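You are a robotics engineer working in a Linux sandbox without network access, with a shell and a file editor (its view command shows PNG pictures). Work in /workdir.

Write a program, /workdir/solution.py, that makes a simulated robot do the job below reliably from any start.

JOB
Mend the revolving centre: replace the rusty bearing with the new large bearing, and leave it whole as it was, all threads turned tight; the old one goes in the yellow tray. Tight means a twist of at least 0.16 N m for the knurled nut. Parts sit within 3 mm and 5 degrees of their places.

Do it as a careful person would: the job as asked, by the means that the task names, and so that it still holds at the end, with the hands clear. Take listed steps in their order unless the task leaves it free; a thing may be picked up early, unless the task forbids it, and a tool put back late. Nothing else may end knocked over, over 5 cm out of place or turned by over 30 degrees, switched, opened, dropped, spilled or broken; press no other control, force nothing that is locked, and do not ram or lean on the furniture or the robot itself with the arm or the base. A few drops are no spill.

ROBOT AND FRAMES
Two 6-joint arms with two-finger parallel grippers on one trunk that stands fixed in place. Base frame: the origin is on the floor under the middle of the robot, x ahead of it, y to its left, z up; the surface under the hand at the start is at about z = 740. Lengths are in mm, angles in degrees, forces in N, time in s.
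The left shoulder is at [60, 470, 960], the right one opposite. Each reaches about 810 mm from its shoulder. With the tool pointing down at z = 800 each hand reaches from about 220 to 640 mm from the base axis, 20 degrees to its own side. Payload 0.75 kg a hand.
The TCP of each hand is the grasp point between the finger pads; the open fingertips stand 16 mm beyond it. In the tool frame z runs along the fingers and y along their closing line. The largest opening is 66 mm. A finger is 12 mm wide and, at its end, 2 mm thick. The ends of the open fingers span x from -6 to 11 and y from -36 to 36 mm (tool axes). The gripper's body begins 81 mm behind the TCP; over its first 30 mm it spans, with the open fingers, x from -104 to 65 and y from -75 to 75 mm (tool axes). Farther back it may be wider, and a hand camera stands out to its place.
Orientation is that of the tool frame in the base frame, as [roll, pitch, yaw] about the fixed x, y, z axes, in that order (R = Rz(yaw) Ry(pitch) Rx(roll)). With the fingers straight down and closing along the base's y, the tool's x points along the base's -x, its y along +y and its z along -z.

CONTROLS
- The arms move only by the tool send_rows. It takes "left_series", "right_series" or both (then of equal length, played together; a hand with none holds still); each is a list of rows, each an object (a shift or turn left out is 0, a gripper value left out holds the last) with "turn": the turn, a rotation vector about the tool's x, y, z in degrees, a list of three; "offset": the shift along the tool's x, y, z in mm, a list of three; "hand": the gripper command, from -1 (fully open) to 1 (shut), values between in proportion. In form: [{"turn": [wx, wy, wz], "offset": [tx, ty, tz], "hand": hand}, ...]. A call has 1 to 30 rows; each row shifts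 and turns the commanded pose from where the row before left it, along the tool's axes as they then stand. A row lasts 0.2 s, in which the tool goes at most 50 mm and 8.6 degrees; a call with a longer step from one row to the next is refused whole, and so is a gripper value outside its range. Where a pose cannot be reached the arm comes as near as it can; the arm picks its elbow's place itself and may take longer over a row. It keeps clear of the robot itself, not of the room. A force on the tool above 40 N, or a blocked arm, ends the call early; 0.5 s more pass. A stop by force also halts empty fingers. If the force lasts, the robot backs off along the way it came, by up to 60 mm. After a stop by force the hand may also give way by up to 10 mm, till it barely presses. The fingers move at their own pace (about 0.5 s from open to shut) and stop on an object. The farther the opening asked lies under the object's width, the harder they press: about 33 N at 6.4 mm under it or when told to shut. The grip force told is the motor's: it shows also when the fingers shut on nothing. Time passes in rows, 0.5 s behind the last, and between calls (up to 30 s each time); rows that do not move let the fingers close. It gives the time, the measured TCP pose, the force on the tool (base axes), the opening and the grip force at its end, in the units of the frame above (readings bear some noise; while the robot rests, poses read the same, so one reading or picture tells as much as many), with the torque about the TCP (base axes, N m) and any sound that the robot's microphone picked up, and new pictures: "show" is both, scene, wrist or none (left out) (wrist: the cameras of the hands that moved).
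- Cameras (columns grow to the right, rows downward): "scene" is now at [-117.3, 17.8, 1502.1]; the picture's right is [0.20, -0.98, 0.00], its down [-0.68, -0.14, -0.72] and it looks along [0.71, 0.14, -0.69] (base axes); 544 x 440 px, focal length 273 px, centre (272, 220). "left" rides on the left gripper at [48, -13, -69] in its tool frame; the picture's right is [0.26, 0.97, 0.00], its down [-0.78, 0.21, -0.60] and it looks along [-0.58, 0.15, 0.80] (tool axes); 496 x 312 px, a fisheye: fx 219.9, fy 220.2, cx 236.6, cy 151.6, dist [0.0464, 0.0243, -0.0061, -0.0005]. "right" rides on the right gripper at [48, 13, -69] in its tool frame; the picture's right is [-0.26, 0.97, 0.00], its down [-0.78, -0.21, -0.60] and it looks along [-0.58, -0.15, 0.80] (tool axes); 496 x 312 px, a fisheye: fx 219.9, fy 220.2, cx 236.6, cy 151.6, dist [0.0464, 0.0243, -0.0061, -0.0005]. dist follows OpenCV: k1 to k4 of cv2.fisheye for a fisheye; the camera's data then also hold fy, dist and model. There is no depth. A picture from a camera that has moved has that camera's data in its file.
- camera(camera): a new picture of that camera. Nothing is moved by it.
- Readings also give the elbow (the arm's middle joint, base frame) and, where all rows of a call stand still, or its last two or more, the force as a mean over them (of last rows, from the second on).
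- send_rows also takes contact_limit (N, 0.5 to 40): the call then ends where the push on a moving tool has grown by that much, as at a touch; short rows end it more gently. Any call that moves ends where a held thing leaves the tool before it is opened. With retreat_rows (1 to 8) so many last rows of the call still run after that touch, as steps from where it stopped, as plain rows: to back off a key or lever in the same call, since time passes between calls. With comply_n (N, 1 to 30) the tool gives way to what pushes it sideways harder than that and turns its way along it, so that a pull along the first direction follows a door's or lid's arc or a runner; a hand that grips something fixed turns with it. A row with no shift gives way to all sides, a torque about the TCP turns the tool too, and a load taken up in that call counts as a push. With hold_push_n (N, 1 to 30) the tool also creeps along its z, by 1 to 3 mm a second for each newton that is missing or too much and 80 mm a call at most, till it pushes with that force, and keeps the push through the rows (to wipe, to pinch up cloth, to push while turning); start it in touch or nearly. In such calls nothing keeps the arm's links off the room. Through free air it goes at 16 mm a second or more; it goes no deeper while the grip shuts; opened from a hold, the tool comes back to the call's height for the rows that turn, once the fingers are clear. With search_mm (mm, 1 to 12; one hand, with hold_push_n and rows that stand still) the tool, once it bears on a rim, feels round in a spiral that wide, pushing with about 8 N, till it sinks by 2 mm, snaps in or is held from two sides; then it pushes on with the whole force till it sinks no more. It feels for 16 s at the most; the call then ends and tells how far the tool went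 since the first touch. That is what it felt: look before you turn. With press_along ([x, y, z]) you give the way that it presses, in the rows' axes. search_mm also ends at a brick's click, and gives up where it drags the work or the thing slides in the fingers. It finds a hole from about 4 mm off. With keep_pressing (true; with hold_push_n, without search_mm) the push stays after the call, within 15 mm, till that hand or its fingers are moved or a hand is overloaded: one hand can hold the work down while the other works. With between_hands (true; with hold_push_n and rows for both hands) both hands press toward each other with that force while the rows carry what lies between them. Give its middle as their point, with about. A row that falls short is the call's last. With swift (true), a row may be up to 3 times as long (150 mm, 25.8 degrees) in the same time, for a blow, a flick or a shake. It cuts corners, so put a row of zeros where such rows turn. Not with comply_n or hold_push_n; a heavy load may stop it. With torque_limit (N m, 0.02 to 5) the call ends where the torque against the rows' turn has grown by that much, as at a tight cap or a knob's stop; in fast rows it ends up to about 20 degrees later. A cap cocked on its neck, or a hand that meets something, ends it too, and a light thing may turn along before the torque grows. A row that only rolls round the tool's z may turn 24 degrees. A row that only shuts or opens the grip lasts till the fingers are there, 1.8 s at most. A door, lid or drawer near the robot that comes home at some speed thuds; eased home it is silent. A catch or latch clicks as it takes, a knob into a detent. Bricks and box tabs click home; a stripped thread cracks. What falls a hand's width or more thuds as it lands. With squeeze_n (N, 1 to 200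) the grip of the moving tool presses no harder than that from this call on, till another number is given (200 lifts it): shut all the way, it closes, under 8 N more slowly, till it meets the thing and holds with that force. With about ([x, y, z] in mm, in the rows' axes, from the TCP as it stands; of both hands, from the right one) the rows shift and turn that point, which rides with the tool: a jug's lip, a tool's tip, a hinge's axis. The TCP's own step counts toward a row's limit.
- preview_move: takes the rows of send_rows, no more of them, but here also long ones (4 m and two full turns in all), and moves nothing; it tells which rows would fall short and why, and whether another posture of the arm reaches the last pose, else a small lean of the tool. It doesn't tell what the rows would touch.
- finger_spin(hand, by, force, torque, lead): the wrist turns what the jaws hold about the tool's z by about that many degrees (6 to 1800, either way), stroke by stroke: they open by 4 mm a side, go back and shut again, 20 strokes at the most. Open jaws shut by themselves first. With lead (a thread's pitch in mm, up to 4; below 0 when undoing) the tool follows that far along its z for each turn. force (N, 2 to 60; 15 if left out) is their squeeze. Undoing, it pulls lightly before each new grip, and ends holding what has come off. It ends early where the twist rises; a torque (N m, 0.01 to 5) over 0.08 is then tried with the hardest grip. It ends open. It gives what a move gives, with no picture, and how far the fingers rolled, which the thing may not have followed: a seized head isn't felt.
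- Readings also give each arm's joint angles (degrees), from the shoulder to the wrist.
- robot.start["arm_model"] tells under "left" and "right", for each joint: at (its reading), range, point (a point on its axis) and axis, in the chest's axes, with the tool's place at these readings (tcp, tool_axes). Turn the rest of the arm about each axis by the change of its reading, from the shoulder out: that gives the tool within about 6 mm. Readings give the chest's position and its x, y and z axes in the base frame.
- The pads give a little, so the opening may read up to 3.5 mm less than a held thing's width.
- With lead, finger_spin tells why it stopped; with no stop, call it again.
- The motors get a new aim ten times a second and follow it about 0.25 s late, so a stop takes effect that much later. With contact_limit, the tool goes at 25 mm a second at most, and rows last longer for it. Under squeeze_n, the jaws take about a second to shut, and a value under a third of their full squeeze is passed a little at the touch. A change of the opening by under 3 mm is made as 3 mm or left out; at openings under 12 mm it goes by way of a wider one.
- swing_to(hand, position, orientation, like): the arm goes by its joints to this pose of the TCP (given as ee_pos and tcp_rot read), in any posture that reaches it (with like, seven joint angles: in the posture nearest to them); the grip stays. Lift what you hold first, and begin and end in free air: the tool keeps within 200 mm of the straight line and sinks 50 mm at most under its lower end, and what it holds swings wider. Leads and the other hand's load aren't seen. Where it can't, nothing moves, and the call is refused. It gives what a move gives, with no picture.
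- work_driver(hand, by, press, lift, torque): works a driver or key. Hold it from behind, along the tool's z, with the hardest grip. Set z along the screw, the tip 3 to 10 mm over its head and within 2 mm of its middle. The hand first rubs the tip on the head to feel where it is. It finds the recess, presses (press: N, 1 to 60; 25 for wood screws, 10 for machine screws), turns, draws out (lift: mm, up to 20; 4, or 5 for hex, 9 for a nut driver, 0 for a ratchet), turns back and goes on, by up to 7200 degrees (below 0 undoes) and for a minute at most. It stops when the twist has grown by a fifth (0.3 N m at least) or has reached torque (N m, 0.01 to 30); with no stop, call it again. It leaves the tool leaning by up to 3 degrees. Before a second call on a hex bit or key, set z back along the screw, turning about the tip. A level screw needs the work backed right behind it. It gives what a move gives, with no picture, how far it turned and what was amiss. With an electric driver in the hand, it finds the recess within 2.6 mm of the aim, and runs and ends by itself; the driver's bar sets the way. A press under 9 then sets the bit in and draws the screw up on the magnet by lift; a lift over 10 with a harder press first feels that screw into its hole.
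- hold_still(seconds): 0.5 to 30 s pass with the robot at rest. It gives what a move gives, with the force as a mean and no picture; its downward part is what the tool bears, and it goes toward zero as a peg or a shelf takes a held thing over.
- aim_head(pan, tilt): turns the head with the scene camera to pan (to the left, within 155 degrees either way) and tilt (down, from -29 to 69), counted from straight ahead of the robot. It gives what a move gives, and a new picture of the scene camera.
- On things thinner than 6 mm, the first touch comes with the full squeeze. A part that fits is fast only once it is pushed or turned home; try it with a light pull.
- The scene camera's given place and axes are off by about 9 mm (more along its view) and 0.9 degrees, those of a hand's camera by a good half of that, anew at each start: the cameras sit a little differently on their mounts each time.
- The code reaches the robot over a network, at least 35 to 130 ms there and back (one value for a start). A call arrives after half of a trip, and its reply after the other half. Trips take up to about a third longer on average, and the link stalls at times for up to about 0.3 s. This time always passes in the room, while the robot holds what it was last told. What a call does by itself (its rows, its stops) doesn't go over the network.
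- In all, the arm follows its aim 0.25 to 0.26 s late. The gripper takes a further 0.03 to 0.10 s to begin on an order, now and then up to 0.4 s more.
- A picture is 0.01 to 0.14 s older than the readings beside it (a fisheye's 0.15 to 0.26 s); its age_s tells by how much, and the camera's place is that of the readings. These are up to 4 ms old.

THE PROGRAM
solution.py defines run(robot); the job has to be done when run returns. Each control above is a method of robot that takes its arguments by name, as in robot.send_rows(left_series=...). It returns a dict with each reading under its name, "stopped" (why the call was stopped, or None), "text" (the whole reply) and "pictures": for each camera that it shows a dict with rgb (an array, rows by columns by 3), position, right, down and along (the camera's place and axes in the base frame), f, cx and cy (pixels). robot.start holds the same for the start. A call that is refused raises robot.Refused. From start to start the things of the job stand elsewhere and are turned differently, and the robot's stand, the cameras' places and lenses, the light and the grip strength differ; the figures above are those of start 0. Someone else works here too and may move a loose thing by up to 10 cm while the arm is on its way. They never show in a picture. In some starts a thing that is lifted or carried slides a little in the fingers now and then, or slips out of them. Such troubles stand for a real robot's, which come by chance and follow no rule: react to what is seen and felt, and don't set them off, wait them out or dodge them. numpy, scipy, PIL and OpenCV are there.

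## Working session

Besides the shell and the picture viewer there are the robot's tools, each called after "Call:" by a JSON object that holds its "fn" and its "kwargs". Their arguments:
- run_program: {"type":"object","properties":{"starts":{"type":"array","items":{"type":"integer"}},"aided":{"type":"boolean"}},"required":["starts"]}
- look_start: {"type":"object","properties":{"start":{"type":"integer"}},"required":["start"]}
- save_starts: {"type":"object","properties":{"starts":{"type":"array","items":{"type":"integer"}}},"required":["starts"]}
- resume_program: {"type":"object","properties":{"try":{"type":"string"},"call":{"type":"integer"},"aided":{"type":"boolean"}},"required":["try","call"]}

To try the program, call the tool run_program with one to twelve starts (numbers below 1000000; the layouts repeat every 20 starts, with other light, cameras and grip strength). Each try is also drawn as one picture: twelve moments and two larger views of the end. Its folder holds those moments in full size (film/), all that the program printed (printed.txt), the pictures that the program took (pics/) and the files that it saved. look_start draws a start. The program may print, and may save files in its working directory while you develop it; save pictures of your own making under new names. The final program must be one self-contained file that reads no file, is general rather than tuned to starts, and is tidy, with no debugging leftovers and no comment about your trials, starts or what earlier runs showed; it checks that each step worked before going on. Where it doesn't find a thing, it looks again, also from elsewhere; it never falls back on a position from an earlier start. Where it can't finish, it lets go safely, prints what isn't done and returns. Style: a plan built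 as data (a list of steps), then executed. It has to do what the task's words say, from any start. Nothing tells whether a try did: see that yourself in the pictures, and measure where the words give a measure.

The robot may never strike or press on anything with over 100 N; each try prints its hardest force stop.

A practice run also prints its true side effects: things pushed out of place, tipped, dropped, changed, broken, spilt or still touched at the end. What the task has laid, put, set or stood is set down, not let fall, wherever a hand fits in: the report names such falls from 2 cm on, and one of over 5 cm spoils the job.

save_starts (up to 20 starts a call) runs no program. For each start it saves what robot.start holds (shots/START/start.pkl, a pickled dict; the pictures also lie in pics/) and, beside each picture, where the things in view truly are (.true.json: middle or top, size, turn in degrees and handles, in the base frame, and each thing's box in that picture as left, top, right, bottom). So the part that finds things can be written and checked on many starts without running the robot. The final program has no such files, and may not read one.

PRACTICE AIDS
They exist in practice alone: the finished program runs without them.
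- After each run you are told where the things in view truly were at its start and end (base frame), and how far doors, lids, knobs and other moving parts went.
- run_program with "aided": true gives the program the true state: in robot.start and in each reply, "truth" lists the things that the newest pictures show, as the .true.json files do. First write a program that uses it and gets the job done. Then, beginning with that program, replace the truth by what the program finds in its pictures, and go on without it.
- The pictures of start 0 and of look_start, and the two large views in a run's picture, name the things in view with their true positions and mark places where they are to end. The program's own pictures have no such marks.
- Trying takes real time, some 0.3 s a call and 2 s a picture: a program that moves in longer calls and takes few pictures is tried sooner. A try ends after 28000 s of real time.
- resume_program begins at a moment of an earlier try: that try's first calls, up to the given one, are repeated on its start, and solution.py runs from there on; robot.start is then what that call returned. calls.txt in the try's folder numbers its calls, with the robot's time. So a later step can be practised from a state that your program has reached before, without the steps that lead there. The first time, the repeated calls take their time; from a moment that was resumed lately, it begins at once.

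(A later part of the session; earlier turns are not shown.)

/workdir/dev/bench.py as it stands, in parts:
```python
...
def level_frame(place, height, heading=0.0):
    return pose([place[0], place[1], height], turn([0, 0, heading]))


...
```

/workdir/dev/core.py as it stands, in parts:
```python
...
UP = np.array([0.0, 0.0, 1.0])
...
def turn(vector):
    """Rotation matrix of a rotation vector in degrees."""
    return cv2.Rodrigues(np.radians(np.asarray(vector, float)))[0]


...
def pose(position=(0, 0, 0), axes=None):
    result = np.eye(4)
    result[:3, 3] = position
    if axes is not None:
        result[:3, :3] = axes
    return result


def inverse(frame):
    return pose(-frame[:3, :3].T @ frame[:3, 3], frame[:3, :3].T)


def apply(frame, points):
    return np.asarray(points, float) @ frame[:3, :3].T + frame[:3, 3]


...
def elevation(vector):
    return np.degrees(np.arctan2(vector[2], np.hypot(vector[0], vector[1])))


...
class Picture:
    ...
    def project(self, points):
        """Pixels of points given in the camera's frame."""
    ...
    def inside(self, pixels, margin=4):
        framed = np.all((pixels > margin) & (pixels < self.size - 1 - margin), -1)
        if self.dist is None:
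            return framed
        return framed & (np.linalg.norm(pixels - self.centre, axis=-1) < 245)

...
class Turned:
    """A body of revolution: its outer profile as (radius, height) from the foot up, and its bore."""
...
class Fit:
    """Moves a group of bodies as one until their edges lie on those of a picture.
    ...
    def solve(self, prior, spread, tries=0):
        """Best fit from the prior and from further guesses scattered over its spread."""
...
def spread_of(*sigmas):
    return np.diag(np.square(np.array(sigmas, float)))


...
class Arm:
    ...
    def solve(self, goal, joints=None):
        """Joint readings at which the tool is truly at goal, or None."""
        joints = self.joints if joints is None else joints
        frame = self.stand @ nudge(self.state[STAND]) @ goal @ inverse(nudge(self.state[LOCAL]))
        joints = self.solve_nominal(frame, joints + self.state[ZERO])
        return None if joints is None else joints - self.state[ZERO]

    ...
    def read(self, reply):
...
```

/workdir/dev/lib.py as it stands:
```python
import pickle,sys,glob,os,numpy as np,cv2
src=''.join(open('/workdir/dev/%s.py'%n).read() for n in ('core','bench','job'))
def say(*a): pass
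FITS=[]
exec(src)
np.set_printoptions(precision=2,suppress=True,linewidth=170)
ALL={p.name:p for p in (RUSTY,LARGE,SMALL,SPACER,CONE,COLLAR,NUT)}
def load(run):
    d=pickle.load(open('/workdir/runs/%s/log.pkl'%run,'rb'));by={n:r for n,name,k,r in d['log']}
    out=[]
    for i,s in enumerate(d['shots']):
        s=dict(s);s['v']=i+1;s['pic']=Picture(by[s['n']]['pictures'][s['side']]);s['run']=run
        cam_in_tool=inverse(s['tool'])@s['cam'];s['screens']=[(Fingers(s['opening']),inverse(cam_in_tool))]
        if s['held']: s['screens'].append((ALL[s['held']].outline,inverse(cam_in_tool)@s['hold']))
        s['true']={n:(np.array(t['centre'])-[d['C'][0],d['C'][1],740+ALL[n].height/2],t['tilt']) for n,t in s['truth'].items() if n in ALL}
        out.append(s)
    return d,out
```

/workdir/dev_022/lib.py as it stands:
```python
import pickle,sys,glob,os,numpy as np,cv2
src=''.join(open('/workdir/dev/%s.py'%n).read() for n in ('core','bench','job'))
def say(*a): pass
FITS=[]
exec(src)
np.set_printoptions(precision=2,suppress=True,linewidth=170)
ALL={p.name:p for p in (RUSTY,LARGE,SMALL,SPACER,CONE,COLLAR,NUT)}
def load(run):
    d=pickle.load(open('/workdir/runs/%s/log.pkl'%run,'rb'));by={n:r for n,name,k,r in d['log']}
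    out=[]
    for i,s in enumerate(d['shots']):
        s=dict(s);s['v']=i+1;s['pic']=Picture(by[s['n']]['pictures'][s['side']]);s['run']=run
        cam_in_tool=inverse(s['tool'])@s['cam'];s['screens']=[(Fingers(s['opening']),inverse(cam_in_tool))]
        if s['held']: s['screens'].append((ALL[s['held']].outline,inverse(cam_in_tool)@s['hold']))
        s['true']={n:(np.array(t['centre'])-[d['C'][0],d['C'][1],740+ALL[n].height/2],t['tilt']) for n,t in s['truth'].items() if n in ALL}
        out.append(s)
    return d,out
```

View /workdir/pics/m.png

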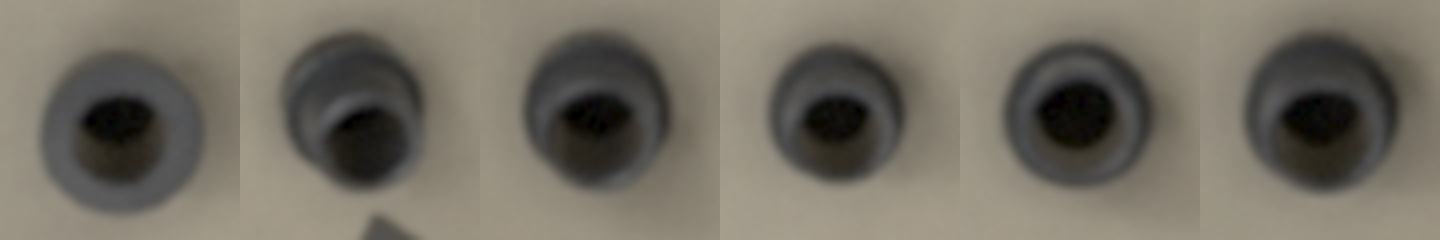

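```bash
cd /workdir; python3 - <<'E'
exec(open('/workdir/dev/lib.py').read())
C=[]
for run in ('022_start62','022_start77','022_start63','022_start66','021_start51'):
    d,shots=load(run)
    for s in shots:
        if 'flanged collar' not in s['true'] or s['held']: continue
        f,t=s['true']['flanged collar']
        if f[2]>5: continue
        c=f+[0,0,11];p=apply(inverse(s['cam']),c);u=s['pic'].project(p)
        if not s['pic'].inside(u,25): continue
        el=elevation(s['cam'][:3,3]-c);dist=np.linalg.norm(p)
        C.append((dist/np.cos(np.radians(el))**2,el,dist,t,run,s['v'],s,u,f))
C.sort(key=lambda c:c[0]);T=[]
for c in C[:6]:
    s,u,f=c[6:];print(c[1:6])
    w=int(220/c[2]*44);im=cv2.getRectSubPix(s['pic'].rgb,(w,w),tuple(map(float,u)));im=(255*(im/255.)**.6).astype(np.uint8);T.append(cv2.resize(im,(240,240),interpolation=cv2.INTER_CUBIC))
cv2.imwrite('pics/m.png',np.hstack(T)[:,:,::-1])
E
```

```text
(np.float64(26.243530870902724), np.float64(293.35756050756396), 0, '022_start77', 35)
(np.float64(46.51781255213784), np.float64(179.2101899190754), 0, '022_start66', 34)
(np.float64(39.77040443520974), np.float64(225.38037266978031), 0, '022_start62', 38)
(np.float64(50.43630397340026), np.float64(176.58065291938559), 0, '021_start51', 35)
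(np.float64(50.23375442365429), np.float64(194.63469871798333), 0, '021_start51', 45)
(np.float64(52.625148195671784), np.float64(176.14736018696595), 0, '022_start66', 44)
```

View /workdir/pics/m.png

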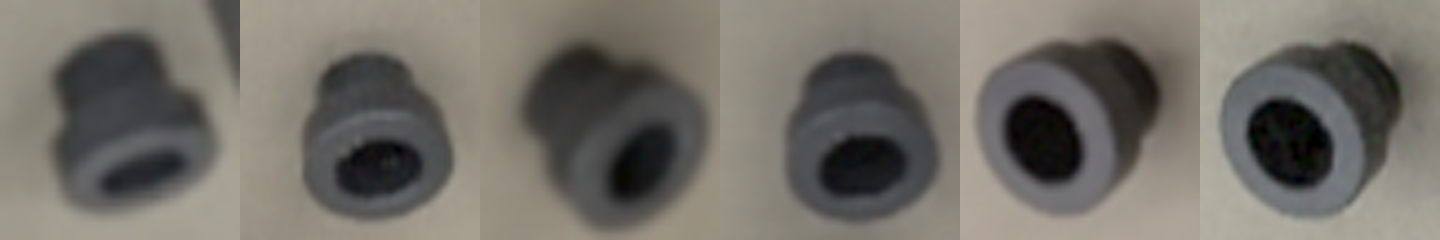

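```bash
cd /workdir; python3 - <<'E'
exec(open('/workdir/dev/lib.py').read())
C=[]
for run in ('022_start62','022_start77','022_start66','021_start51'):
    d,shots=load(run)
    for s in shots:
        if 'flanged collar' not in s['true'] or s['held']: continue
        f,t=s['true']['flanged collar']
        if f[2]>5: continue
        c=f+[0,0,11];p=apply(inverse(s['cam']),c);u=s['pic'].project(p)
        if s['pic'].inside(u,25) and np.linalg.norm(p)<200 and s['side']=='left': C.append((s,f,t,elevation(s['cam'][:3,3]-c)))
up=[c for c in C if c[2]==180];ob=[c for c in C if c[2]==0 and c[3]<62];top=[c for c in C if c[2]==0 and c[3]>=62][:8];print(len(up),len(ob),len(top))
def score(rs,h,rf,b,H=22,extra=True):
    sh=Turned([(rs,0),(rs,h),(rf,h),(rf,H)],b,[(b,0)]*extra+[(rs,.3),(rf,h),(rf,H),(b,H)]);out=[]
    for G in (up,ob,top):
        r=[]
        for s,f,t,e in G:
            F=level_frame(f,0)@(pose(H*UP,turn([0,180,0])) if t else pose())
            r.append(Fit(s['pic'],[(sh,pose())],s['screens']).solve(inverse(s['cam'])@F,spread_of(2,2,.3,.3,.3,.01),2).share)
        out.append(np.mean(r))
    return np.array(out)
x=[10,12,13.5,7.6,22];print(score(*x),score(*x,extra=False))
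for it in range(2):
  for i,vals in ((1,(11,12,13,14,15,16)),(2,(12.9,13.1,13.3,13.5,13.7)),(0,(9.4,9.7,10,10.3,10.6)),(3,(7.2,7.4,7.6,7.8))):
    R=[]
    for v in vals: y=list(x);y[i]=v;R.append(score(*y))
    k=np.argmax([r.sum() for r in R]);x[i]=vals[k];print(x,R[k])
E
```

```text
7 6 8
[0.57 0.82 0.79] [0.59 0.82 0.79]
[10, 14, 13.5, 7.6, 22] [0.59 0.82 0.82]
[10, 14, 13.3, 7.6, 22] [0.61 0.81 0.81]
[9.7, 14, 13.3, 7.6, 22] [0.61 0.84 0.81]
[9.7, 14, 13.3, 7.6, 22] [0.61 0.84 0.81]
[9.7, 13, 13.3, 7.6, 22] [0.61 0.85 0.8 ]
[9.7, 13, 13.3, 7.6, 22] [0.61 0.85 0.8 ]
[9.7, 13, 13.3, 7.6, 22] [0.61 0.85 0.8 ]
[9.7, 13, 13.3, 7.6, 22] [0.61 0.85 0.8 ]
```

```bash
cd /workdir && wc -l dev/*.py solution.py && cat dev/build.sh && ls dev
```

```text
    21 dev/an1.py
    27 dev/an2.py
    28 dev/an3.py
     7 dev/an4.py
    14 dev/an5.py
    22 dev/an6.py
    15 dev/an7.py
    18 dev/an8.py
    32 dev/an9.py
   243 dev/bench.py
    62 dev/cal_finger.py
    34 dev/cal_parts.py
    92 dev/cal_stand.py
    36 dev/cam.py
   755 dev/core.py
   656 dev/core_v1.py
   101 dev/dbg.py
     9 dev/ed.py
    40 dev/exp1.py
    58 dev/exp2.py
    77 dev/exp3.py
    87 dev/exp4.py
    24 dev/exp5.py
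   117 dev/exp6.py
    37 dev/exp7.py
    30 dev/exp8.py
    31 dev/exp9.py
   109 dev/exp_base.py
    37 dev/fit.py
   850 dev/job.py
   569 dev/job_v1.py
    29 dev/kin.py
    17 dev/lib.py
    75 dev/mock.py
    20 dev/mont.py
    17 dev/plot.py
     7 dev/st.py
  1949 solution.py
  6352 total
#!/bin/bash
# build.sh dev | final
cd /workdir
if [ "$1" = final ]; then cat dev/core.py dev/bench.py dev/job.py | grep -v '#D$' > solution.py
else cat dev/core.py dev/bench.py dev/job.py dev/dbg.py > solution.py; fi
python3 -m py_compile solution.py; python3 -m pyflakes solution.py 2>/dev/null | head
an1.py
an2.py
an3.py
an4.py
an5.py
an6.py
an7.py
an8.py
an9.py
bench.py
build.sh
cal_finger.py
cal_parts.py
cal_stand.py
cam.py
core.py
core_v1.py
dbg.py
ed.py
exp1.py
exp2.py
exp3.py
exp4.py
exp5.py
exp6.py
exp7.py
exp8.py
exp9.py
exp_base.py
fit.py
job.py
job_v1.py
kin.py
lib.py
mock.py
mont.py
plot.py
resume.txt
st.py
standfit.pkl
```

```bash
cd /workdir && cat dev/core.py
```

```text
import functools
import itertools

import cv2
import numpy as np
from scipy.spatial import ConvexHull
from scipy.spatial.transform import Rotation

UP = np.array([0.0, 0.0, 1.0])


class Trouble(Exception):
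    """A step did not work."""


# ---------------------------------------------------------------- geometry

def turn(vector):
    """Rotation matrix of a rotation vector in degrees."""
    return cv2.Rodrigues(np.radians(np.asarray(vector, float)))[0]


def turn_of(matrix):
    return Rotation.from_matrix(matrix).as_rotvec(degrees=True)


def pose(position=(0, 0, 0), axes=None):
    result = np.eye(4)
    result[:3, 3] = position
    if axes is not None:
        result[:3, :3] = axes
    return result


def inverse(frame):
    return pose(-frame[:3, :3].T @ frame[:3, 3], frame[:3, :3].T)


def apply(frame, points):
    return np.asarray(points, float) @ frame[:3, :3].T + frame[:3, 3]


def nudge(step):
    """Frame of a six-vector: shift in mm, then turn in degrees."""
    return pose(step[:3], turn(step[3:6]))


def step_of(frame):
    return np.r_[frame[:3, 3], turn_of(frame[:3, :3])]


def gap(goal, now):
    """Shift and turn from one pose to another, in the axes they are given in."""
    return np.r_[goal[:3, 3] - now[:3, 3], turn_of(goal[:3, :3] @ now[:3, :3].T)]


def shifted(frame, by):
    return pose(frame[:3, 3] + by, frame[:3, :3])


def slope(function, at, size=1e-3):
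    base = function(at)
    return base, np.array([(function(at + size * e) - base) / size for e in np.eye(len(at))]).T


def hand_axes(heading, lean=0.0):
    """Fingers down, the camera looking towards heading, the tips leaning that way."""
    return turn([0, 0, heading]) @ turn([0, -lean, 0]) @ np.diag([-1.0, 1.0, -1.0])


def eased(move, pace):
    """Shares of a move, one a row, that begin and end slowly."""
    count = int(np.ceil(1.3 * max(np.linalg.norm(move[:3]) / pace, np.linalg.norm(move[3:]) / 6.5, 0.1)))
    shares = (np.arange(count) + 1) / count
    return shares - 0.6 * np.sin(2 * np.pi * shares) / (2 * np.pi)


def tilt_of(frame):
    return 90 - elevation(frame[:3, 2])


def elevation(vector):
    return np.degrees(np.arctan2(vector[2], np.hypot(vector[0], vector[1])))


# ---------------------------------------------------------------- pictures

class Picture:
    def __init__(self, data):
        self.rgb = data["rgb"]
        self.smooth = cv2.GaussianBlur(self.rgb.astype(np.float32), (0, 0), 0.7)
        self.focal = np.array([data["f"], data.get("fy", data["f"])])
        self.centre = np.array([data["cx"], data["cy"]])
        self.dist = data.get("dist")
        self.size = np.array(self.rgb.shape[1::-1])
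        axes = np.c_[data["right"], data["down"], data["along"]]
        self.frame = pose(data["position"], Rotation.from_matrix(axes).as_matrix())

    def _stretch(self, angle):
        k, s = self.dist, angle * angle
        return 1 + s * (k[0] + s * (k[1] + s * (k[2] + s * k[3])))

    def project(self, points):
        """Pixels of points given in the camera's frame."""
        if self.dist is None:
            return points[..., :2] / np.maximum(points[..., 2:], 1) * self.focal + self.centre
        off = np.hypot(points[..., 0], points[..., 1]) + 1e-9
        angle = np.minimum(np.arctan2(off, points[..., 2]), 1.6)
        scale = angle * self._stretch(angle) / off
        return points[..., :2] * scale[..., None] * self.focal + self.centre

    def rays(self, pixels):
        flat = (np.asarray(pixels, float) - self.centre) / self.focal
        off = np.hypot(flat[..., 0], flat[..., 1]) + 1e-9
        angle = np.arctan(off) if self.dist is None else off
        for _ in range(0 if self.dist is None else 10):
            angle = off / self._stretch(angle)
        return np.concatenate([flat * (np.sin(angle) / off)[..., None], np.cos(angle)[..., None]], -1)

    def inside(self, pixels, margin=4):
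        framed = np.all((pixels > margin) & (pixels < self.size - 1 - margin), -1)
        if self.dist is None:
            return framed
        return framed & (np.linalg.norm(pixels - self.centre, axis=-1) < 245)

    def sample(self, pixels, image=None):
        x, y = pixels[..., 0].astype(np.float32), pixels[..., 1].astype(np.float32)
        return cv2.remap(self.smooth if image is None else image, x, y, cv2.INTER_LINEAR,
                         borderMode=cv2.BORDER_REPLICATE)


# ---------------------------------------------------------------- edge models

ANY, BLUE, DARK = 0, 1, 2


def segment(start, end, count, kind=ANY):
    """Edge samples as rows of point, direction and kind."""
    start, end = np.array(start, float), np.array(end, float)
    share = ((np.arange(count) + 0.5) / count)[:, None]
    along = np.tile((end - start) / np.linalg.norm(end - start), (count, 1))
    return np.c_[start + share * (end - start), along, np.full(count, kind)]


def circle(radius, height, count, kind=ANY):
    angle = (np.arange(count) + 0.5) * 2 * np.pi / count
    x, y, zero = np.cos(angle), np.sin(angle), np.zeros(count)
    return np.c_[radius * x, radius * y, zero + height, -y, x, zero, zero + kind]


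def limbs(low, high, eye, count):
    """The two outlines of a cylinder or cone between two (radius, height) points."""
    taper = (high[0] - low[0]) / (high[1] - low[1])
    cosine = (low[0] + taper * (eye[2] - low[1])) / (np.hypot(eye[0], eye[1]) + 1e-9)
    if abs(cosine) > 0.95:
        return np.zeros((0, 7))
    edges = []
    for side in (1, -1):
        angle = np.arctan2(eye[1], eye[0]) + side * np.arccos(cosine)
        out = np.array([np.cos(angle), np.sin(angle)])
        edges.append(segment(np.r_[low[0] * out, low[1]], np.r_[high[0] * out, high[1]], count))
    return np.vstack(edges)


class Turned:
    """A body of revolution: its outer profile as (radius, height) from the foot up, and its bore."""

    def __init__(self, profile, bore=0.0, rings=(), outlined=True):
        self.profile = np.array(profile, float)
        self.bore = bore
        self.rings = rings
        self.outlined = outlined
        self.radius = self.profile[:, 0].max()
        self.height = self.profile[-1, 1]

    def edges(self, eye):
        found = [np.zeros((0, 7))]
        for radius, height in self.rings:
            found.append(circle(radius, height, int(12 + 2.2 * radius)))
        for low, high in zip(self.profile[:-1], self.profile[1:]):
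            if self.outlined and high[1] - low[1] > 3:
                found.append(limbs(low, high, eye, int((high[1] - low[1]) / 2.5)))
        return np.vstack(found)

    def hides(self, points, eye, grow):
        levels = self.profile[:, 1] + 1e-6 * np.arange(len(self.profile))
        heights = np.linspace(levels[0] - grow, levels[-1] + grow, int(levels[-1] - levels[0]) + 3)
        radii = np.interp(heights, levels, self.profile[:, 0]) + grow
        ray = eye - points
        rise = np.where(np.abs(ray[:, 2]) < 1e-3, 1e-3, ray[:, 2])
        share = (heights - points[:, 2:]) / rise[:, None]
        off = np.hypot(points[:, :1] + share * ray[:, :1], points[:, 1:2] + share * ray[:, 1:2])
        hit = ((off < radii) & (off > self.bore - grow) & (share > 0) & (share < 1)).any(1)
        share = -(points[:, :2] * ray[:, :2]).sum(1) / ((ray[:, :2] ** 2).sum(1) + 1e-9)
        near = points + np.clip(share, 0, 1)[:, None] * ray
        wall = np.interp(near[:, 2], heights, radii, left=-1, right=-1)
        return hit | ((np.hypot(near[:, 0], near[:, 1]) < wall) & (share > 0) & (share < 1))


class Plate:
    """The stand's blue plate with its four bolts and its label."""
    HALF = (40.2, 60.2)
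    BOLT = (26.2, 46.5)
    TOP = 11.1

    def edges(self, eye):
        found = []
        for out in np.array([[1, 0], [0, 1], [-1, 0], [0, -1]]):
            side = np.array([-out[1], out[0]])
            half, length = np.abs(out) @ self.HALF, np.abs(side) @ self.HALF - 4
            facing = eye[:2] @ out > half
            height = 1.2 if facing else 8.8
            edge = segment(np.r_[out * half - side * length, height],
                           np.r_[out * half + side * length, height], int(0.7 * length), BLUE)
            if out[0] == -1:
                edge = edge[np.abs(np.abs(edge[:, 1]) - 40.5) > 4.5]
                if facing:
                    edge[np.abs(edge[:, 1]) < 40, 2] = 8.3
            found.append(edge)
        angle = np.radians(60 * np.arange(7))
        for bolt in np.array([[1, 1], [1, -1], [-1, 1], [-1, -1]]) * self.BOLT:
            corners = bolt + 5.78 * np.c_[np.cos(angle), np.sin(angle)]
            for a, b in zip(corners[:-1], corners[1:]):
                middle = (a + b) / 2
                height = self.TOP if (eye[:2] - middle) @ (middle - bolt) > 0 else 14.4
                found.append(segment(np.r_[b, height], np.r_[a, height], 3, BLUE))
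        return np.vstack(found)

    def hides(self, points, eye, grow):
        return np.zeros(len(points), bool)


class Fingers:
    """Both fingers at one opening, in the tool's frame."""
    TIP = 16.0
    BLADE = ConvexHull([(-1.2, 0, 16), (8.6, 0, 16), (8.6, 2.2, 16), (-1.2, 2.2, 16), (-29, 7.5, -60),
                        (20, 5.6, -40), (20, 27, -40), (-29, 27, -60), (15, 8, -64)]).equations
    KNUCKLE = ConvexHull([(x, y, z) for y in (6, 36) for x, z in
                          ((20, -39), (26.5, -45), (28, -51), (25, -58), (25, -81), (-20, -81))]).equations

    def __init__(self, opening):
        self.half = opening / 2

    def edges(self, eye):
        found = []
        for side in (1, -1):
            for start, end, count in (((7.5, 0, 16), (0, 0, 16), 10),
                                      ((-1.85, 0.23, 14), (-19.2, 5, -34), 36),
                                      ((13.73, 13.5, -10), (8.95, 3.1, 14), 24)):
                ends = (np.array([start, end]) + [0, self.half, 0]) * [1, side, 1]
                found.append(segment(*ends[::side], count, DARK))
        return np.vstack(found)

    def hides(self, points, eye, grow):
        hit = np.zeros(len(points), bool)
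        for side in (1, -1):
            start = points * [1, side, 1] - [0, self.half, 0]
            ray = eye * [1, side, 1] - [0, self.half, 0] - start
            for faces in (self.BLADE, self.KNUCKLE):
                outside = start @ faces[:, :3].T + faces[:, 3] - grow
                closing = ray @ faces[:, :3].T
                share = -outside / np.where(np.abs(closing) < 1e-9, 1e-9, closing)
                enter = np.maximum(np.where(closing < 0, share, 0).max(1), 0)
                hit |= enter < np.minimum(np.where(closing >= 0, share, 1).min(1), 1)
        return hit


# ---------------------------------------------------------------- fitting models to a picture

class Fit:
    """Moves a group of bodies as one until their edges lie on those of a picture.

    bodies are (shape, frame in the group); screens are (shape, frame in the camera) that hide them.
    """

    def __init__(self, picture, bodies, screens=()):
        self.picture, self.bodies, self.screens = picture, bodies, screens

    def visible(self, frame):
        eye = inverse(frame)[:3, 3]
        found = []
        for shape, place in self.bodies:
            edges = shape.edges(apply(inverse(place), eye))
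            if isinstance(shape, Turned):
                edges = edges[~shape.hides(edges[:, :3], apply(inverse(place), eye), -0.35)]
            edges[:, :3], edges[:, 3:6] = apply(place, edges[:, :3]), edges[:, 3:6] @ place[:3, :3].T
            for other, spot in self.bodies:
                if other is not shape and len(edges):
                    back = inverse(spot)
                    grow = 1.2 if isinstance(shape, Plate) else -0.2
                    edges = edges[~other.hides(apply(back, edges[:, :3]), apply(back, eye), grow)]
            found.append(edges)
        edges = np.vstack(found)
        points = apply(frame, edges[:, :3])
        seen = self.picture.inside(self.picture.project(points))
        for shape, place in self.screens:
            back = inverse(place)
            seen &= ~shape.hides(apply(back, points), back[:3, 3], 1.0)
        return edges[seen]

    def pixels(self, frame, edges):
        spots = self.picture.project(apply(frame, edges[:, :3]))
        along = self.picture.project(apply(frame, edges[:, :3] + 0.3 * edges[:, 3:6])) - spots
        along /= np.linalg.norm(along, axis=1)[:, None] + 1e-9
        return spots, along

    def contrast(self, spots, along, kinds, reach):
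        """Edge strength across each sample, by half pixels."""
        across = along[:, ::-1] * [-1, 1]
        steps = np.arange(-reach - 1.5, reach + 1.6, 0.5)
        line = spots[:, None] + steps[None, :, None] * across[:, None]
        colour = sum(self.picture.sample(line + side * along[:, None]) for side in (-1, 0, 1)) / 3
        change = (colour[:, 4:] + colour[:, 3:-1] - colour[:, 1:-3] - colour[:, :-4]) / 3
        strength = np.select([kinds[:, None] == BLUE, kinds[:, None] == DARK],
                             [change[..., 0] - change[..., 2], change.mean(2)],
                             0.6 * np.linalg.norm(change, axis=2))
        return steps[2:-2], np.maximum(strength, 0), across

    def match(self, frame, edges, reach):
        spots, along = self.pixels(frame, edges)
        steps, strength, across = self.contrast(spots, along, edges[:, 6], reach)
        middle = strength[:, 1:-1]
        peak = (middle >= strength[:, :-2]) & (middle > strength[:, 2:])
        merit = peak * np.sqrt(middle) * np.exp(-0.5 * (steps[1:-1] / (0.7 * reach)) ** 2)
        rows, best = np.arange(len(edges)), merit.argmax(1) + 1
        a, b, c = (strength[rows, best + k] for k in (-1, 0, 1))
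        offset = steps[best] + 0.25 * np.clip((a - c) / np.minimum(a - 2 * b + c, -1e-6), -1, 1)
        weight = np.clip((b - 1.5) / 6, 0, 1) * (merit.max(1) > 0)
        return spots + offset[:, None] * across, across, weight

    def refine(self, prior, spread, step, reaches):
        """Step from the prior pose, its information, and the weight and share of matched samples."""
        stiffness = np.linalg.inv(spread)
        for reach in reaches:
            edges = self.visible(prior @ nudge(step))
            if len(edges) < 12:
                return step, np.zeros((6, 6)), 0.0, 0.0
            targets, across, weight = self.match(prior @ nudge(step), edges, reach)

            def miss(x):
                spots = self.picture.project(apply(prior @ nudge(x), edges[:, :3]))
                return ((spots - targets) * across).sum(1)

            error, jacobian = slope(miss, step)
            for _ in range(4):
                trust = weight / (1 + (error / (0.25 * reach + 0.2)) ** 2) ** 2 / max(1, reach / 3) ** 2
                information = jacobian.T @ (jacobian * trust[:, None])
                change = np.linalg.solve(information + stiffness,
                                         jacobian.T @ (trust * error) + stiffness @ step)
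                step, error = step - change, error - jacobian @ change
< truncated lines 351-445 >
...    self.aim = self.joints.copy()
        self.command = self.nominal(self.aim)
        self.seen_from = self.joints.copy()
        self.roll_sign = np.sign(self.axes[5] @ self.tool[:3, 2])
        self.wrist = apply(inverse(self.tool), self.points[4])
        links = np.diff(self.points[[1, 2, 4]], axis=0)
        self.length = np.linalg.norm(links, axis=1).sum()
        self.lowest = elevation(links[0]) - (self.limits[1, 1] - 2 - self.home[1])

    def expect(self, stand):
        """Begins to learn anew, from a rough frame of the stand."""
        self.stand, self.state, self.calibrated = stand, np.zeros(24), False
        self.spread = spread_of(16, 16, 7, 0.7, 0.7, 4, 1, 0.7, 0.7, 3, 3, 3, 6, 4, 5, 0.4, 0.4, 0.4, *[1] * 6)
        self.spread[LOCAL, LOCAL] = LOCAL_SPREAD

    # kinematics

    def nominal(self, joints, jacobian=False):
        frame, axes, points = np.eye(4), [], []
        for axis, point, angle in zip(self.axes, self.points, joints - self.home):
            axes.append(frame[:3, :3] @ axis)
            points.append(frame[:3, :3] @ point + frame[:3, 3])
            rotation = turn(axis * angle)
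            frame = frame @ pose(point - rotation @ point, rotation)
        frame = frame @ self.tool
        if not jacobian:
            return frame
        axes = np.array(axes)
        return frame, np.vstack([np.radians(np.cross(axes, frame[:3, 3] - points).T), axes.T])

    def actual(self, joints, state=None):
        state = self.state if state is None else state
        frame = self.nominal(joints + state[ZERO])
        return inverse(self.stand @ nudge(state[STAND])) @ frame @ nudge(state[LOCAL])

    def camera_in_tool(self, state=None):
        return nudge((self.state if state is None else state)[MOUNT]) @ self.mount

    def camera(self, state=None):
        return self.actual(self.joints, state) @ self.camera_in_tool(state)

    @property
    def where(self):
        return self.actual(self.joints)

    def solve_nominal(self, goal, joints):
        for _ in range(40):
            frame, jacobian = self.nominal(joints, True)
            error = gap(goal, frame)
            if np.abs(error).max() < 0.005:
                return joints
            change = np.linalg.solve(jacobian.T @ jacobian + 1e-5 * np.eye(6), jacobian.T @ error)
            joints = joints + change * min(1, 15 / np.abs(change).max())
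        return None

    def solve(self, goal, joints=None):
        """Joint readings at which the tool is truly at goal, or None."""
        joints = self.joints if joints is None else joints
        frame = self.stand @ nudge(self.state[STAND]) @ goal @ inverse(nudge(self.state[LOCAL]))
        joints = self.solve_nominal(frame, joints + self.state[ZERO])
        return None if joints is None else joints - self.state[ZERO]

    @property
    def shoulder(self):
        return apply(inverse(self.stand @ nudge(self.state[STAND])), self.points[1])

    @property
    def pivot(self):
        """The point of the tool that matters: the foot of what it holds, else the pads."""
        return self.hold[:3, 3] if self.held else np.array([0.0, 0.0, 10.0])

    def outward(self, place):
        way = place[:2] - self.shoulder[:2]
        return np.degrees(np.arctan2(way[1], way[0]))

    def stretch(self, goal):
        """The wrist's distance from the shoulder, and the most that elbow and shoulder allow."""
        way = apply(goal, self.wrist) - self.shoulder
        return np.linalg.norm(way), self.length * np.cos(np.radians(max(7, self.lowest - elevation(way))))

    def reaches(self, goal, spare):
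        stretch, reach = self.stretch(goal)
        return stretch < reach - spare

    def lean_in(self, goal, about=None):
        """The goal, leant about a point towards the shoulder just as far as the arm's reach needs."""
        about = apply(goal, self.pivot) if about is None else about
        for _ in range(4):
            stretch, reach = self.stretch(goal)
            if stretch < reach + 0.05:
                break
            hand, arm = apply(goal, self.wrist) - about, self.shoulder - about
            near, far = np.linalg.norm(hand), np.linalg.norm(arm)
            wanted = np.arccos(np.clip((near ** 2 + far ** 2 - reach ** 2) / (2 * near * far), -1, 1))
            axis = np.cross(hand, arm)
            size = np.linalg.norm(axis) + 1e-9
            rotation = turn(axis / size * np.degrees(np.arctan2(size, hand @ arm) - wanted))
            goal = pose(about - rotation @ about, rotation) @ goal
        return goal

    def posture(self, goal):
        """Joint readings within their ranges for a goal that may lie far off."""
        goal = self.lean_in(goal)
        guess = np.array([self.outward(apply(goal, self.wrist)) * self.axes[0, 2], 30, 60, 0, 80, 0])
        rolled = self.actual(guess)[:3, :3].T @ goal[:3, 1]
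        guess[5] = self.roll_sign * np.degrees(np.arctan2(-rolled[0], rolled[1]))
        joints = self.solve(goal, guess)
        if joints is None or np.any(joints < self.limits[:, 0]) or np.any(joints > self.limits[:, 1]):
            raise Trouble("a pose is out of reach")
        return joints

    def at_ease(self, goal):
        """Whether the goal leaves every joint some play."""
        try:
            joints = self.posture(goal)
        except Trouble:
            return False
        return bool(np.all((joints > self.limits[:, 0] + PLAY[:, 0]) & (joints < self.limits[:, 1] - PLAY[:, 1])))

    # readings

    def read(self, reply):
        side = self.side
        joints = np.array(reply[side + "_joint angles"])[JOINTS]
        axes = Rotation.from_euler("xyz", reply[side + "_tcp_rot"], degrees=True).as_matrix()
        frame, jacobian = self.nominal(joints, True)
        weight = np.array([8.0, 8, 8, 15, 15, 15])
        error, jacobian = gap(pose(reply[side + "_ee_pos"], axes), frame) * weight, jacobian * weight[:, None]
        self.joints = joints + np.linalg.solve(jacobian.T @ jacobian + 900 * np.eye(6), jacobian.T @ error)
        self.opening = reply[side + "_opening"]
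        self.force = np.array(reply.get(side + "_mean force", reply[side + "_ft_force"]))
        self.moment = np.array(reply[side + "_moment"])
        self.reply = reply
        return reply

    def rows(self, series, **options):
        reply = self.robot.send_rows(**{self.side + "_series": series}, **options)
        if "out of reach" in reply["text"]:
            reply["stopped"] = "a row fell short"
        return self.read(reply)

    def picture(self):
        self.rows([{}])
        return Picture(self.robot.camera(camera=self.side)["pictures"][self.side])

    # learning from pictures

    def drift(self):
        """Lets the local rest fade with the way gone since the last picture."""
        way = np.linalg.norm((self.joints - self.seen_from) * [1, 1, 1, 1, 1, 0.4])
        self.seen_from = self.joints.copy()
        keep = np.exp(-way / 25 - 0.03)
        self.state[LOCAL] *= keep
        self.spread[LOCAL] *= keep
        self.spread[:, LOCAL] *= keep
        self.spread[LOCAL, LOCAL] += LOCAL_SPREAD * (1 - keep ** 2)

    def learn(self, predict, picture, bodies, screens, least):
        """Fits bodies whose pose in the camera follows from the state, and updates the state."""
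        prior = predict(self.state)
        _, jacobian = slope(lambda state: step_of(inverse(prior) @ predict(state)), self.state)
        spread = jacobian @ self.spread @ jacobian.T + spread_of(0.1, 0.1, 0.1, 0.03, 0.03, 0.03)
        fit = Fit(picture, bodies, screens)
        found = fit.solve(prior, spread, 6 if np.trace(spread[:3, :3]) > 9 else 0)
        if found.share < least:
            found = fit.solve(prior, 4 * spread, 6)
            self.spread[LOCAL, LOCAL] *= 4 if found.share >= least else 1
        found.good = found.share >= least and found.weight > 20
        FITS.append((fit, found))  #D
        if not found.good:
            return found
        noise = np.linalg.inv(0.5 * found.information + 1e-4 * np.eye(6))
        measured = found.step + np.linalg.solve(found.information + 1e-4 * np.eye(6),
                                                np.linalg.solve(spread, found.step))
        noise += spread_of(0.1, 0.1, 0.1, 0.03, 0.03, 0.03)
        state = self.state
        for _ in range(3):
            expected, jacobian = slope(lambda x: step_of(inverse(prior) @ predict(x)), state)
            gain = self.spread @ jacobian.T @ np.linalg.inv(jacobian @ self.spread @ jacobian.T + noise)
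            state = self.state + gain @ (measured - expected - jacobian @ (self.state - state))
        self.state = state
        self.spread = self.spread - gain @ jacobian @ self.spread
        self.spread = (self.spread + self.spread.T) / 2
        return found

    def unturn_stand(self):
        """Takes the turn about the spindle out of the stand's frame, and returns it."""
        angle = self.state[STAND][5]
        self.state[STAND][3:] = turn_of(turn(self.state[STAND][3:]) @ turn([0, 0, -angle]))
        return angle

    def finger_screen(self):
        return Fingers(self.opening), inverse(self.camera_in_tool())

    # moving

    def lead(self, joints):
        """How far the aim lies from the joints when their friction is at ease."""
        if not self.held or not self.held.weight:
            return self.sag
        lever = np.degrees(self.nominal(joints, True)[1][2]) / 1000
        return self.sag + self.held.weight * lever / STIFFNESS

    def row(self, step):
        """The row for a step, rounded as the robot rounds it, so that the commanded pose stays known."""
        step = np.r_[step[:3].round(1), step[3:].round(2)]
        self.command = self.command @ nudge(step)
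        return {"offset": step[:3].tolist(), "turn": step[3:].tolist()}

    def send(self, aims, **options):
        series, reach = [], 3 if options.get("swift") else 1
        for aim in aims:
            origin = self.command
            move = step_of(inverse(origin) @ self.nominal(aim))
            parts = int(max(np.linalg.norm(move[:3]) / 48, np.linalg.norm(move[3:]) / 8.4) / reach) + 1
            series += [self.row(step_of(inverse(self.command) @ origin @ nudge(move * part / parts)))
                       for part in range(1, parts + 1)]
            self.aim = aim
        for first in range(0, len(series), 30):
            if self.rows(series[first:first + 30], **options)["stopped"]:
                self.forget_aim()
                return False
        return True

    def forget_aim(self):
        """After a stop the commanded pose is the measured one."""
        self.aim = self.joints + self.lead(self.joints)
        self.command = self.nominal(self.aim)
        self.aim_known = False
        say('    STOP', self.reply["stopped"], self.force.round(0))  #D

    def joints_at(self, poses):
        path = [self.joints]
        for goal in poses:
            path.append(self.solve(self.lean_in(goal), path[-1]))
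            if path[-1] is None:
                raise Trouble("a pose is out of reach")
        return np.array(path[1:])

    def line(self, start, goal, pace):
        """Poses along a straight line."""
        move = gap(goal, start)
        return [pose(start[:3, 3] + share * move[:3], turn(share * move[3:]) @ start[:3, :3])
                for share in eased(move, pace)]

    def arc(self, start, goal, pace):
        """Poses along the way on which all joints turn evenly."""
        first, last = self.posture(start), self.posture(goal)
        move = np.r_[gap(goal, start)[:3], np.abs(last - first).max(), 0, 0]
        return [self.actual(first + share * (last - first)) for share in eased(move, pace)]

    def follow(self, poses, shake=0.0, **options):
        """Goes through the poses, one a row, leading each joint by its sag and sliding friction."""
        path = self.joints_at(poses)
        heading = np.tanh(np.diff(np.vstack([self.joints, path]), axis=0) / 0.05)
        wave = np.cos(np.pi / 2 * np.arange(len(path)))[:, None]
        extra = shake * wave * SHAKE + (0.4 if shake else 0.7) * heading * BAND
        aims = [joints + self.lead(joints) + more for joints, more in zip(path, extra)]
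        return self.send(aims + [aims[-1], path[-1] + self.lead(path[-1])], **options)

    def move(self, goal, pace=25.0, **options):
        return self.follow(self.line(self.where, goal, pace), **options)

    def settle(self, goal, within=0.8, upright=1.2):
        """Comes to rest at goal from a run-up in which every joint slides one way, against a known friction."""
        joints = self.joints_at([goal])[0]
        frame, jacobian = self.nominal(joints, True)
        lever = jacobian[:3] + np.radians(np.cross(jacobian[3:].T, frame[:3, :3] @ self.pivot)).T
        run_up = np.r_[RUN_UP, np.linalg.solve(lever[:, 2:5], 6 * UP - lever[:, :2] @ RUN_UP), 0]
        friction = np.sign(run_up) * BAND
        for attempt in range(6):
            aim = joints + self.lead(joints)
            if not self.send([aim + share * run_up + friction for share in (0.2, 0.6, 1, 1)]
                             + [aim + share * run_up - friction for share in (0.9, 0.6, 0.3, 0)]):
                raise Trouble(f"the arm was stopped: {self.reply['stopped']}")
            self.sag = self.sag + np.clip(joints - self.joints, -0.7, 0.7) * (0.5 if attempt else 0.7)
            left = apply(goal, self.pivot) - apply(self.where, self.pivot)
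            if np.hypot(*left[:2]) < within + 0.1 * attempt and abs(left[2]) < upright:
                break
        say('    settle', left, attempt + 1)  #D

    def ease(self):
        """Takes the push or pull off the tool."""
        self.send([self.joints + self.lead(self.joints)])

    def swing(self, goal):
        """Goes by the joints, after which the commanded pose is known exactly."""
        aim = self.posture(goal)
        aim = aim + self.lead(aim)
        frame = self.nominal(aim)
        position, angles = frame[:3, 3].round(1), Rotation.from_matrix(frame[:3, :3]).as_euler("xyz", True).round(1)
        self.read(self.robot.swing_to(hand=self.side, position=position.tolist(), orientation=angles.tolist(),
                                      like=np.insert(aim, 2, 0).tolist()))
        self.command = pose(position, Rotation.from_euler("xyz", angles, True).as_matrix())
        self.aim, self.aim_known = aim, True

    def roll(self, angle, pace=24.0, **options):
        """Turns the last joint alone, clockwise as seen from behind the tool."""
        count = max(1, int(np.ceil(abs(angle) / pace)))
        reply = self.rows([self.row(np.array([0, 0, 0, 0, 0, angle / count])) for _ in range(count)], **options)
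        self.aim = self.aim + [0, 0, 0, 0, 0, angle * self.roll_sign]
        if reply["stopped"]:
            self.forget_aim()
        return reply

    def open_to(self, width):
        self.span = width
        self.rows([{"hand": float(np.clip(1 - width / 33.3, -1, 1))}])

    def shut(self, **options):
        self.rows([{"hand": 1.0}], **options)
```

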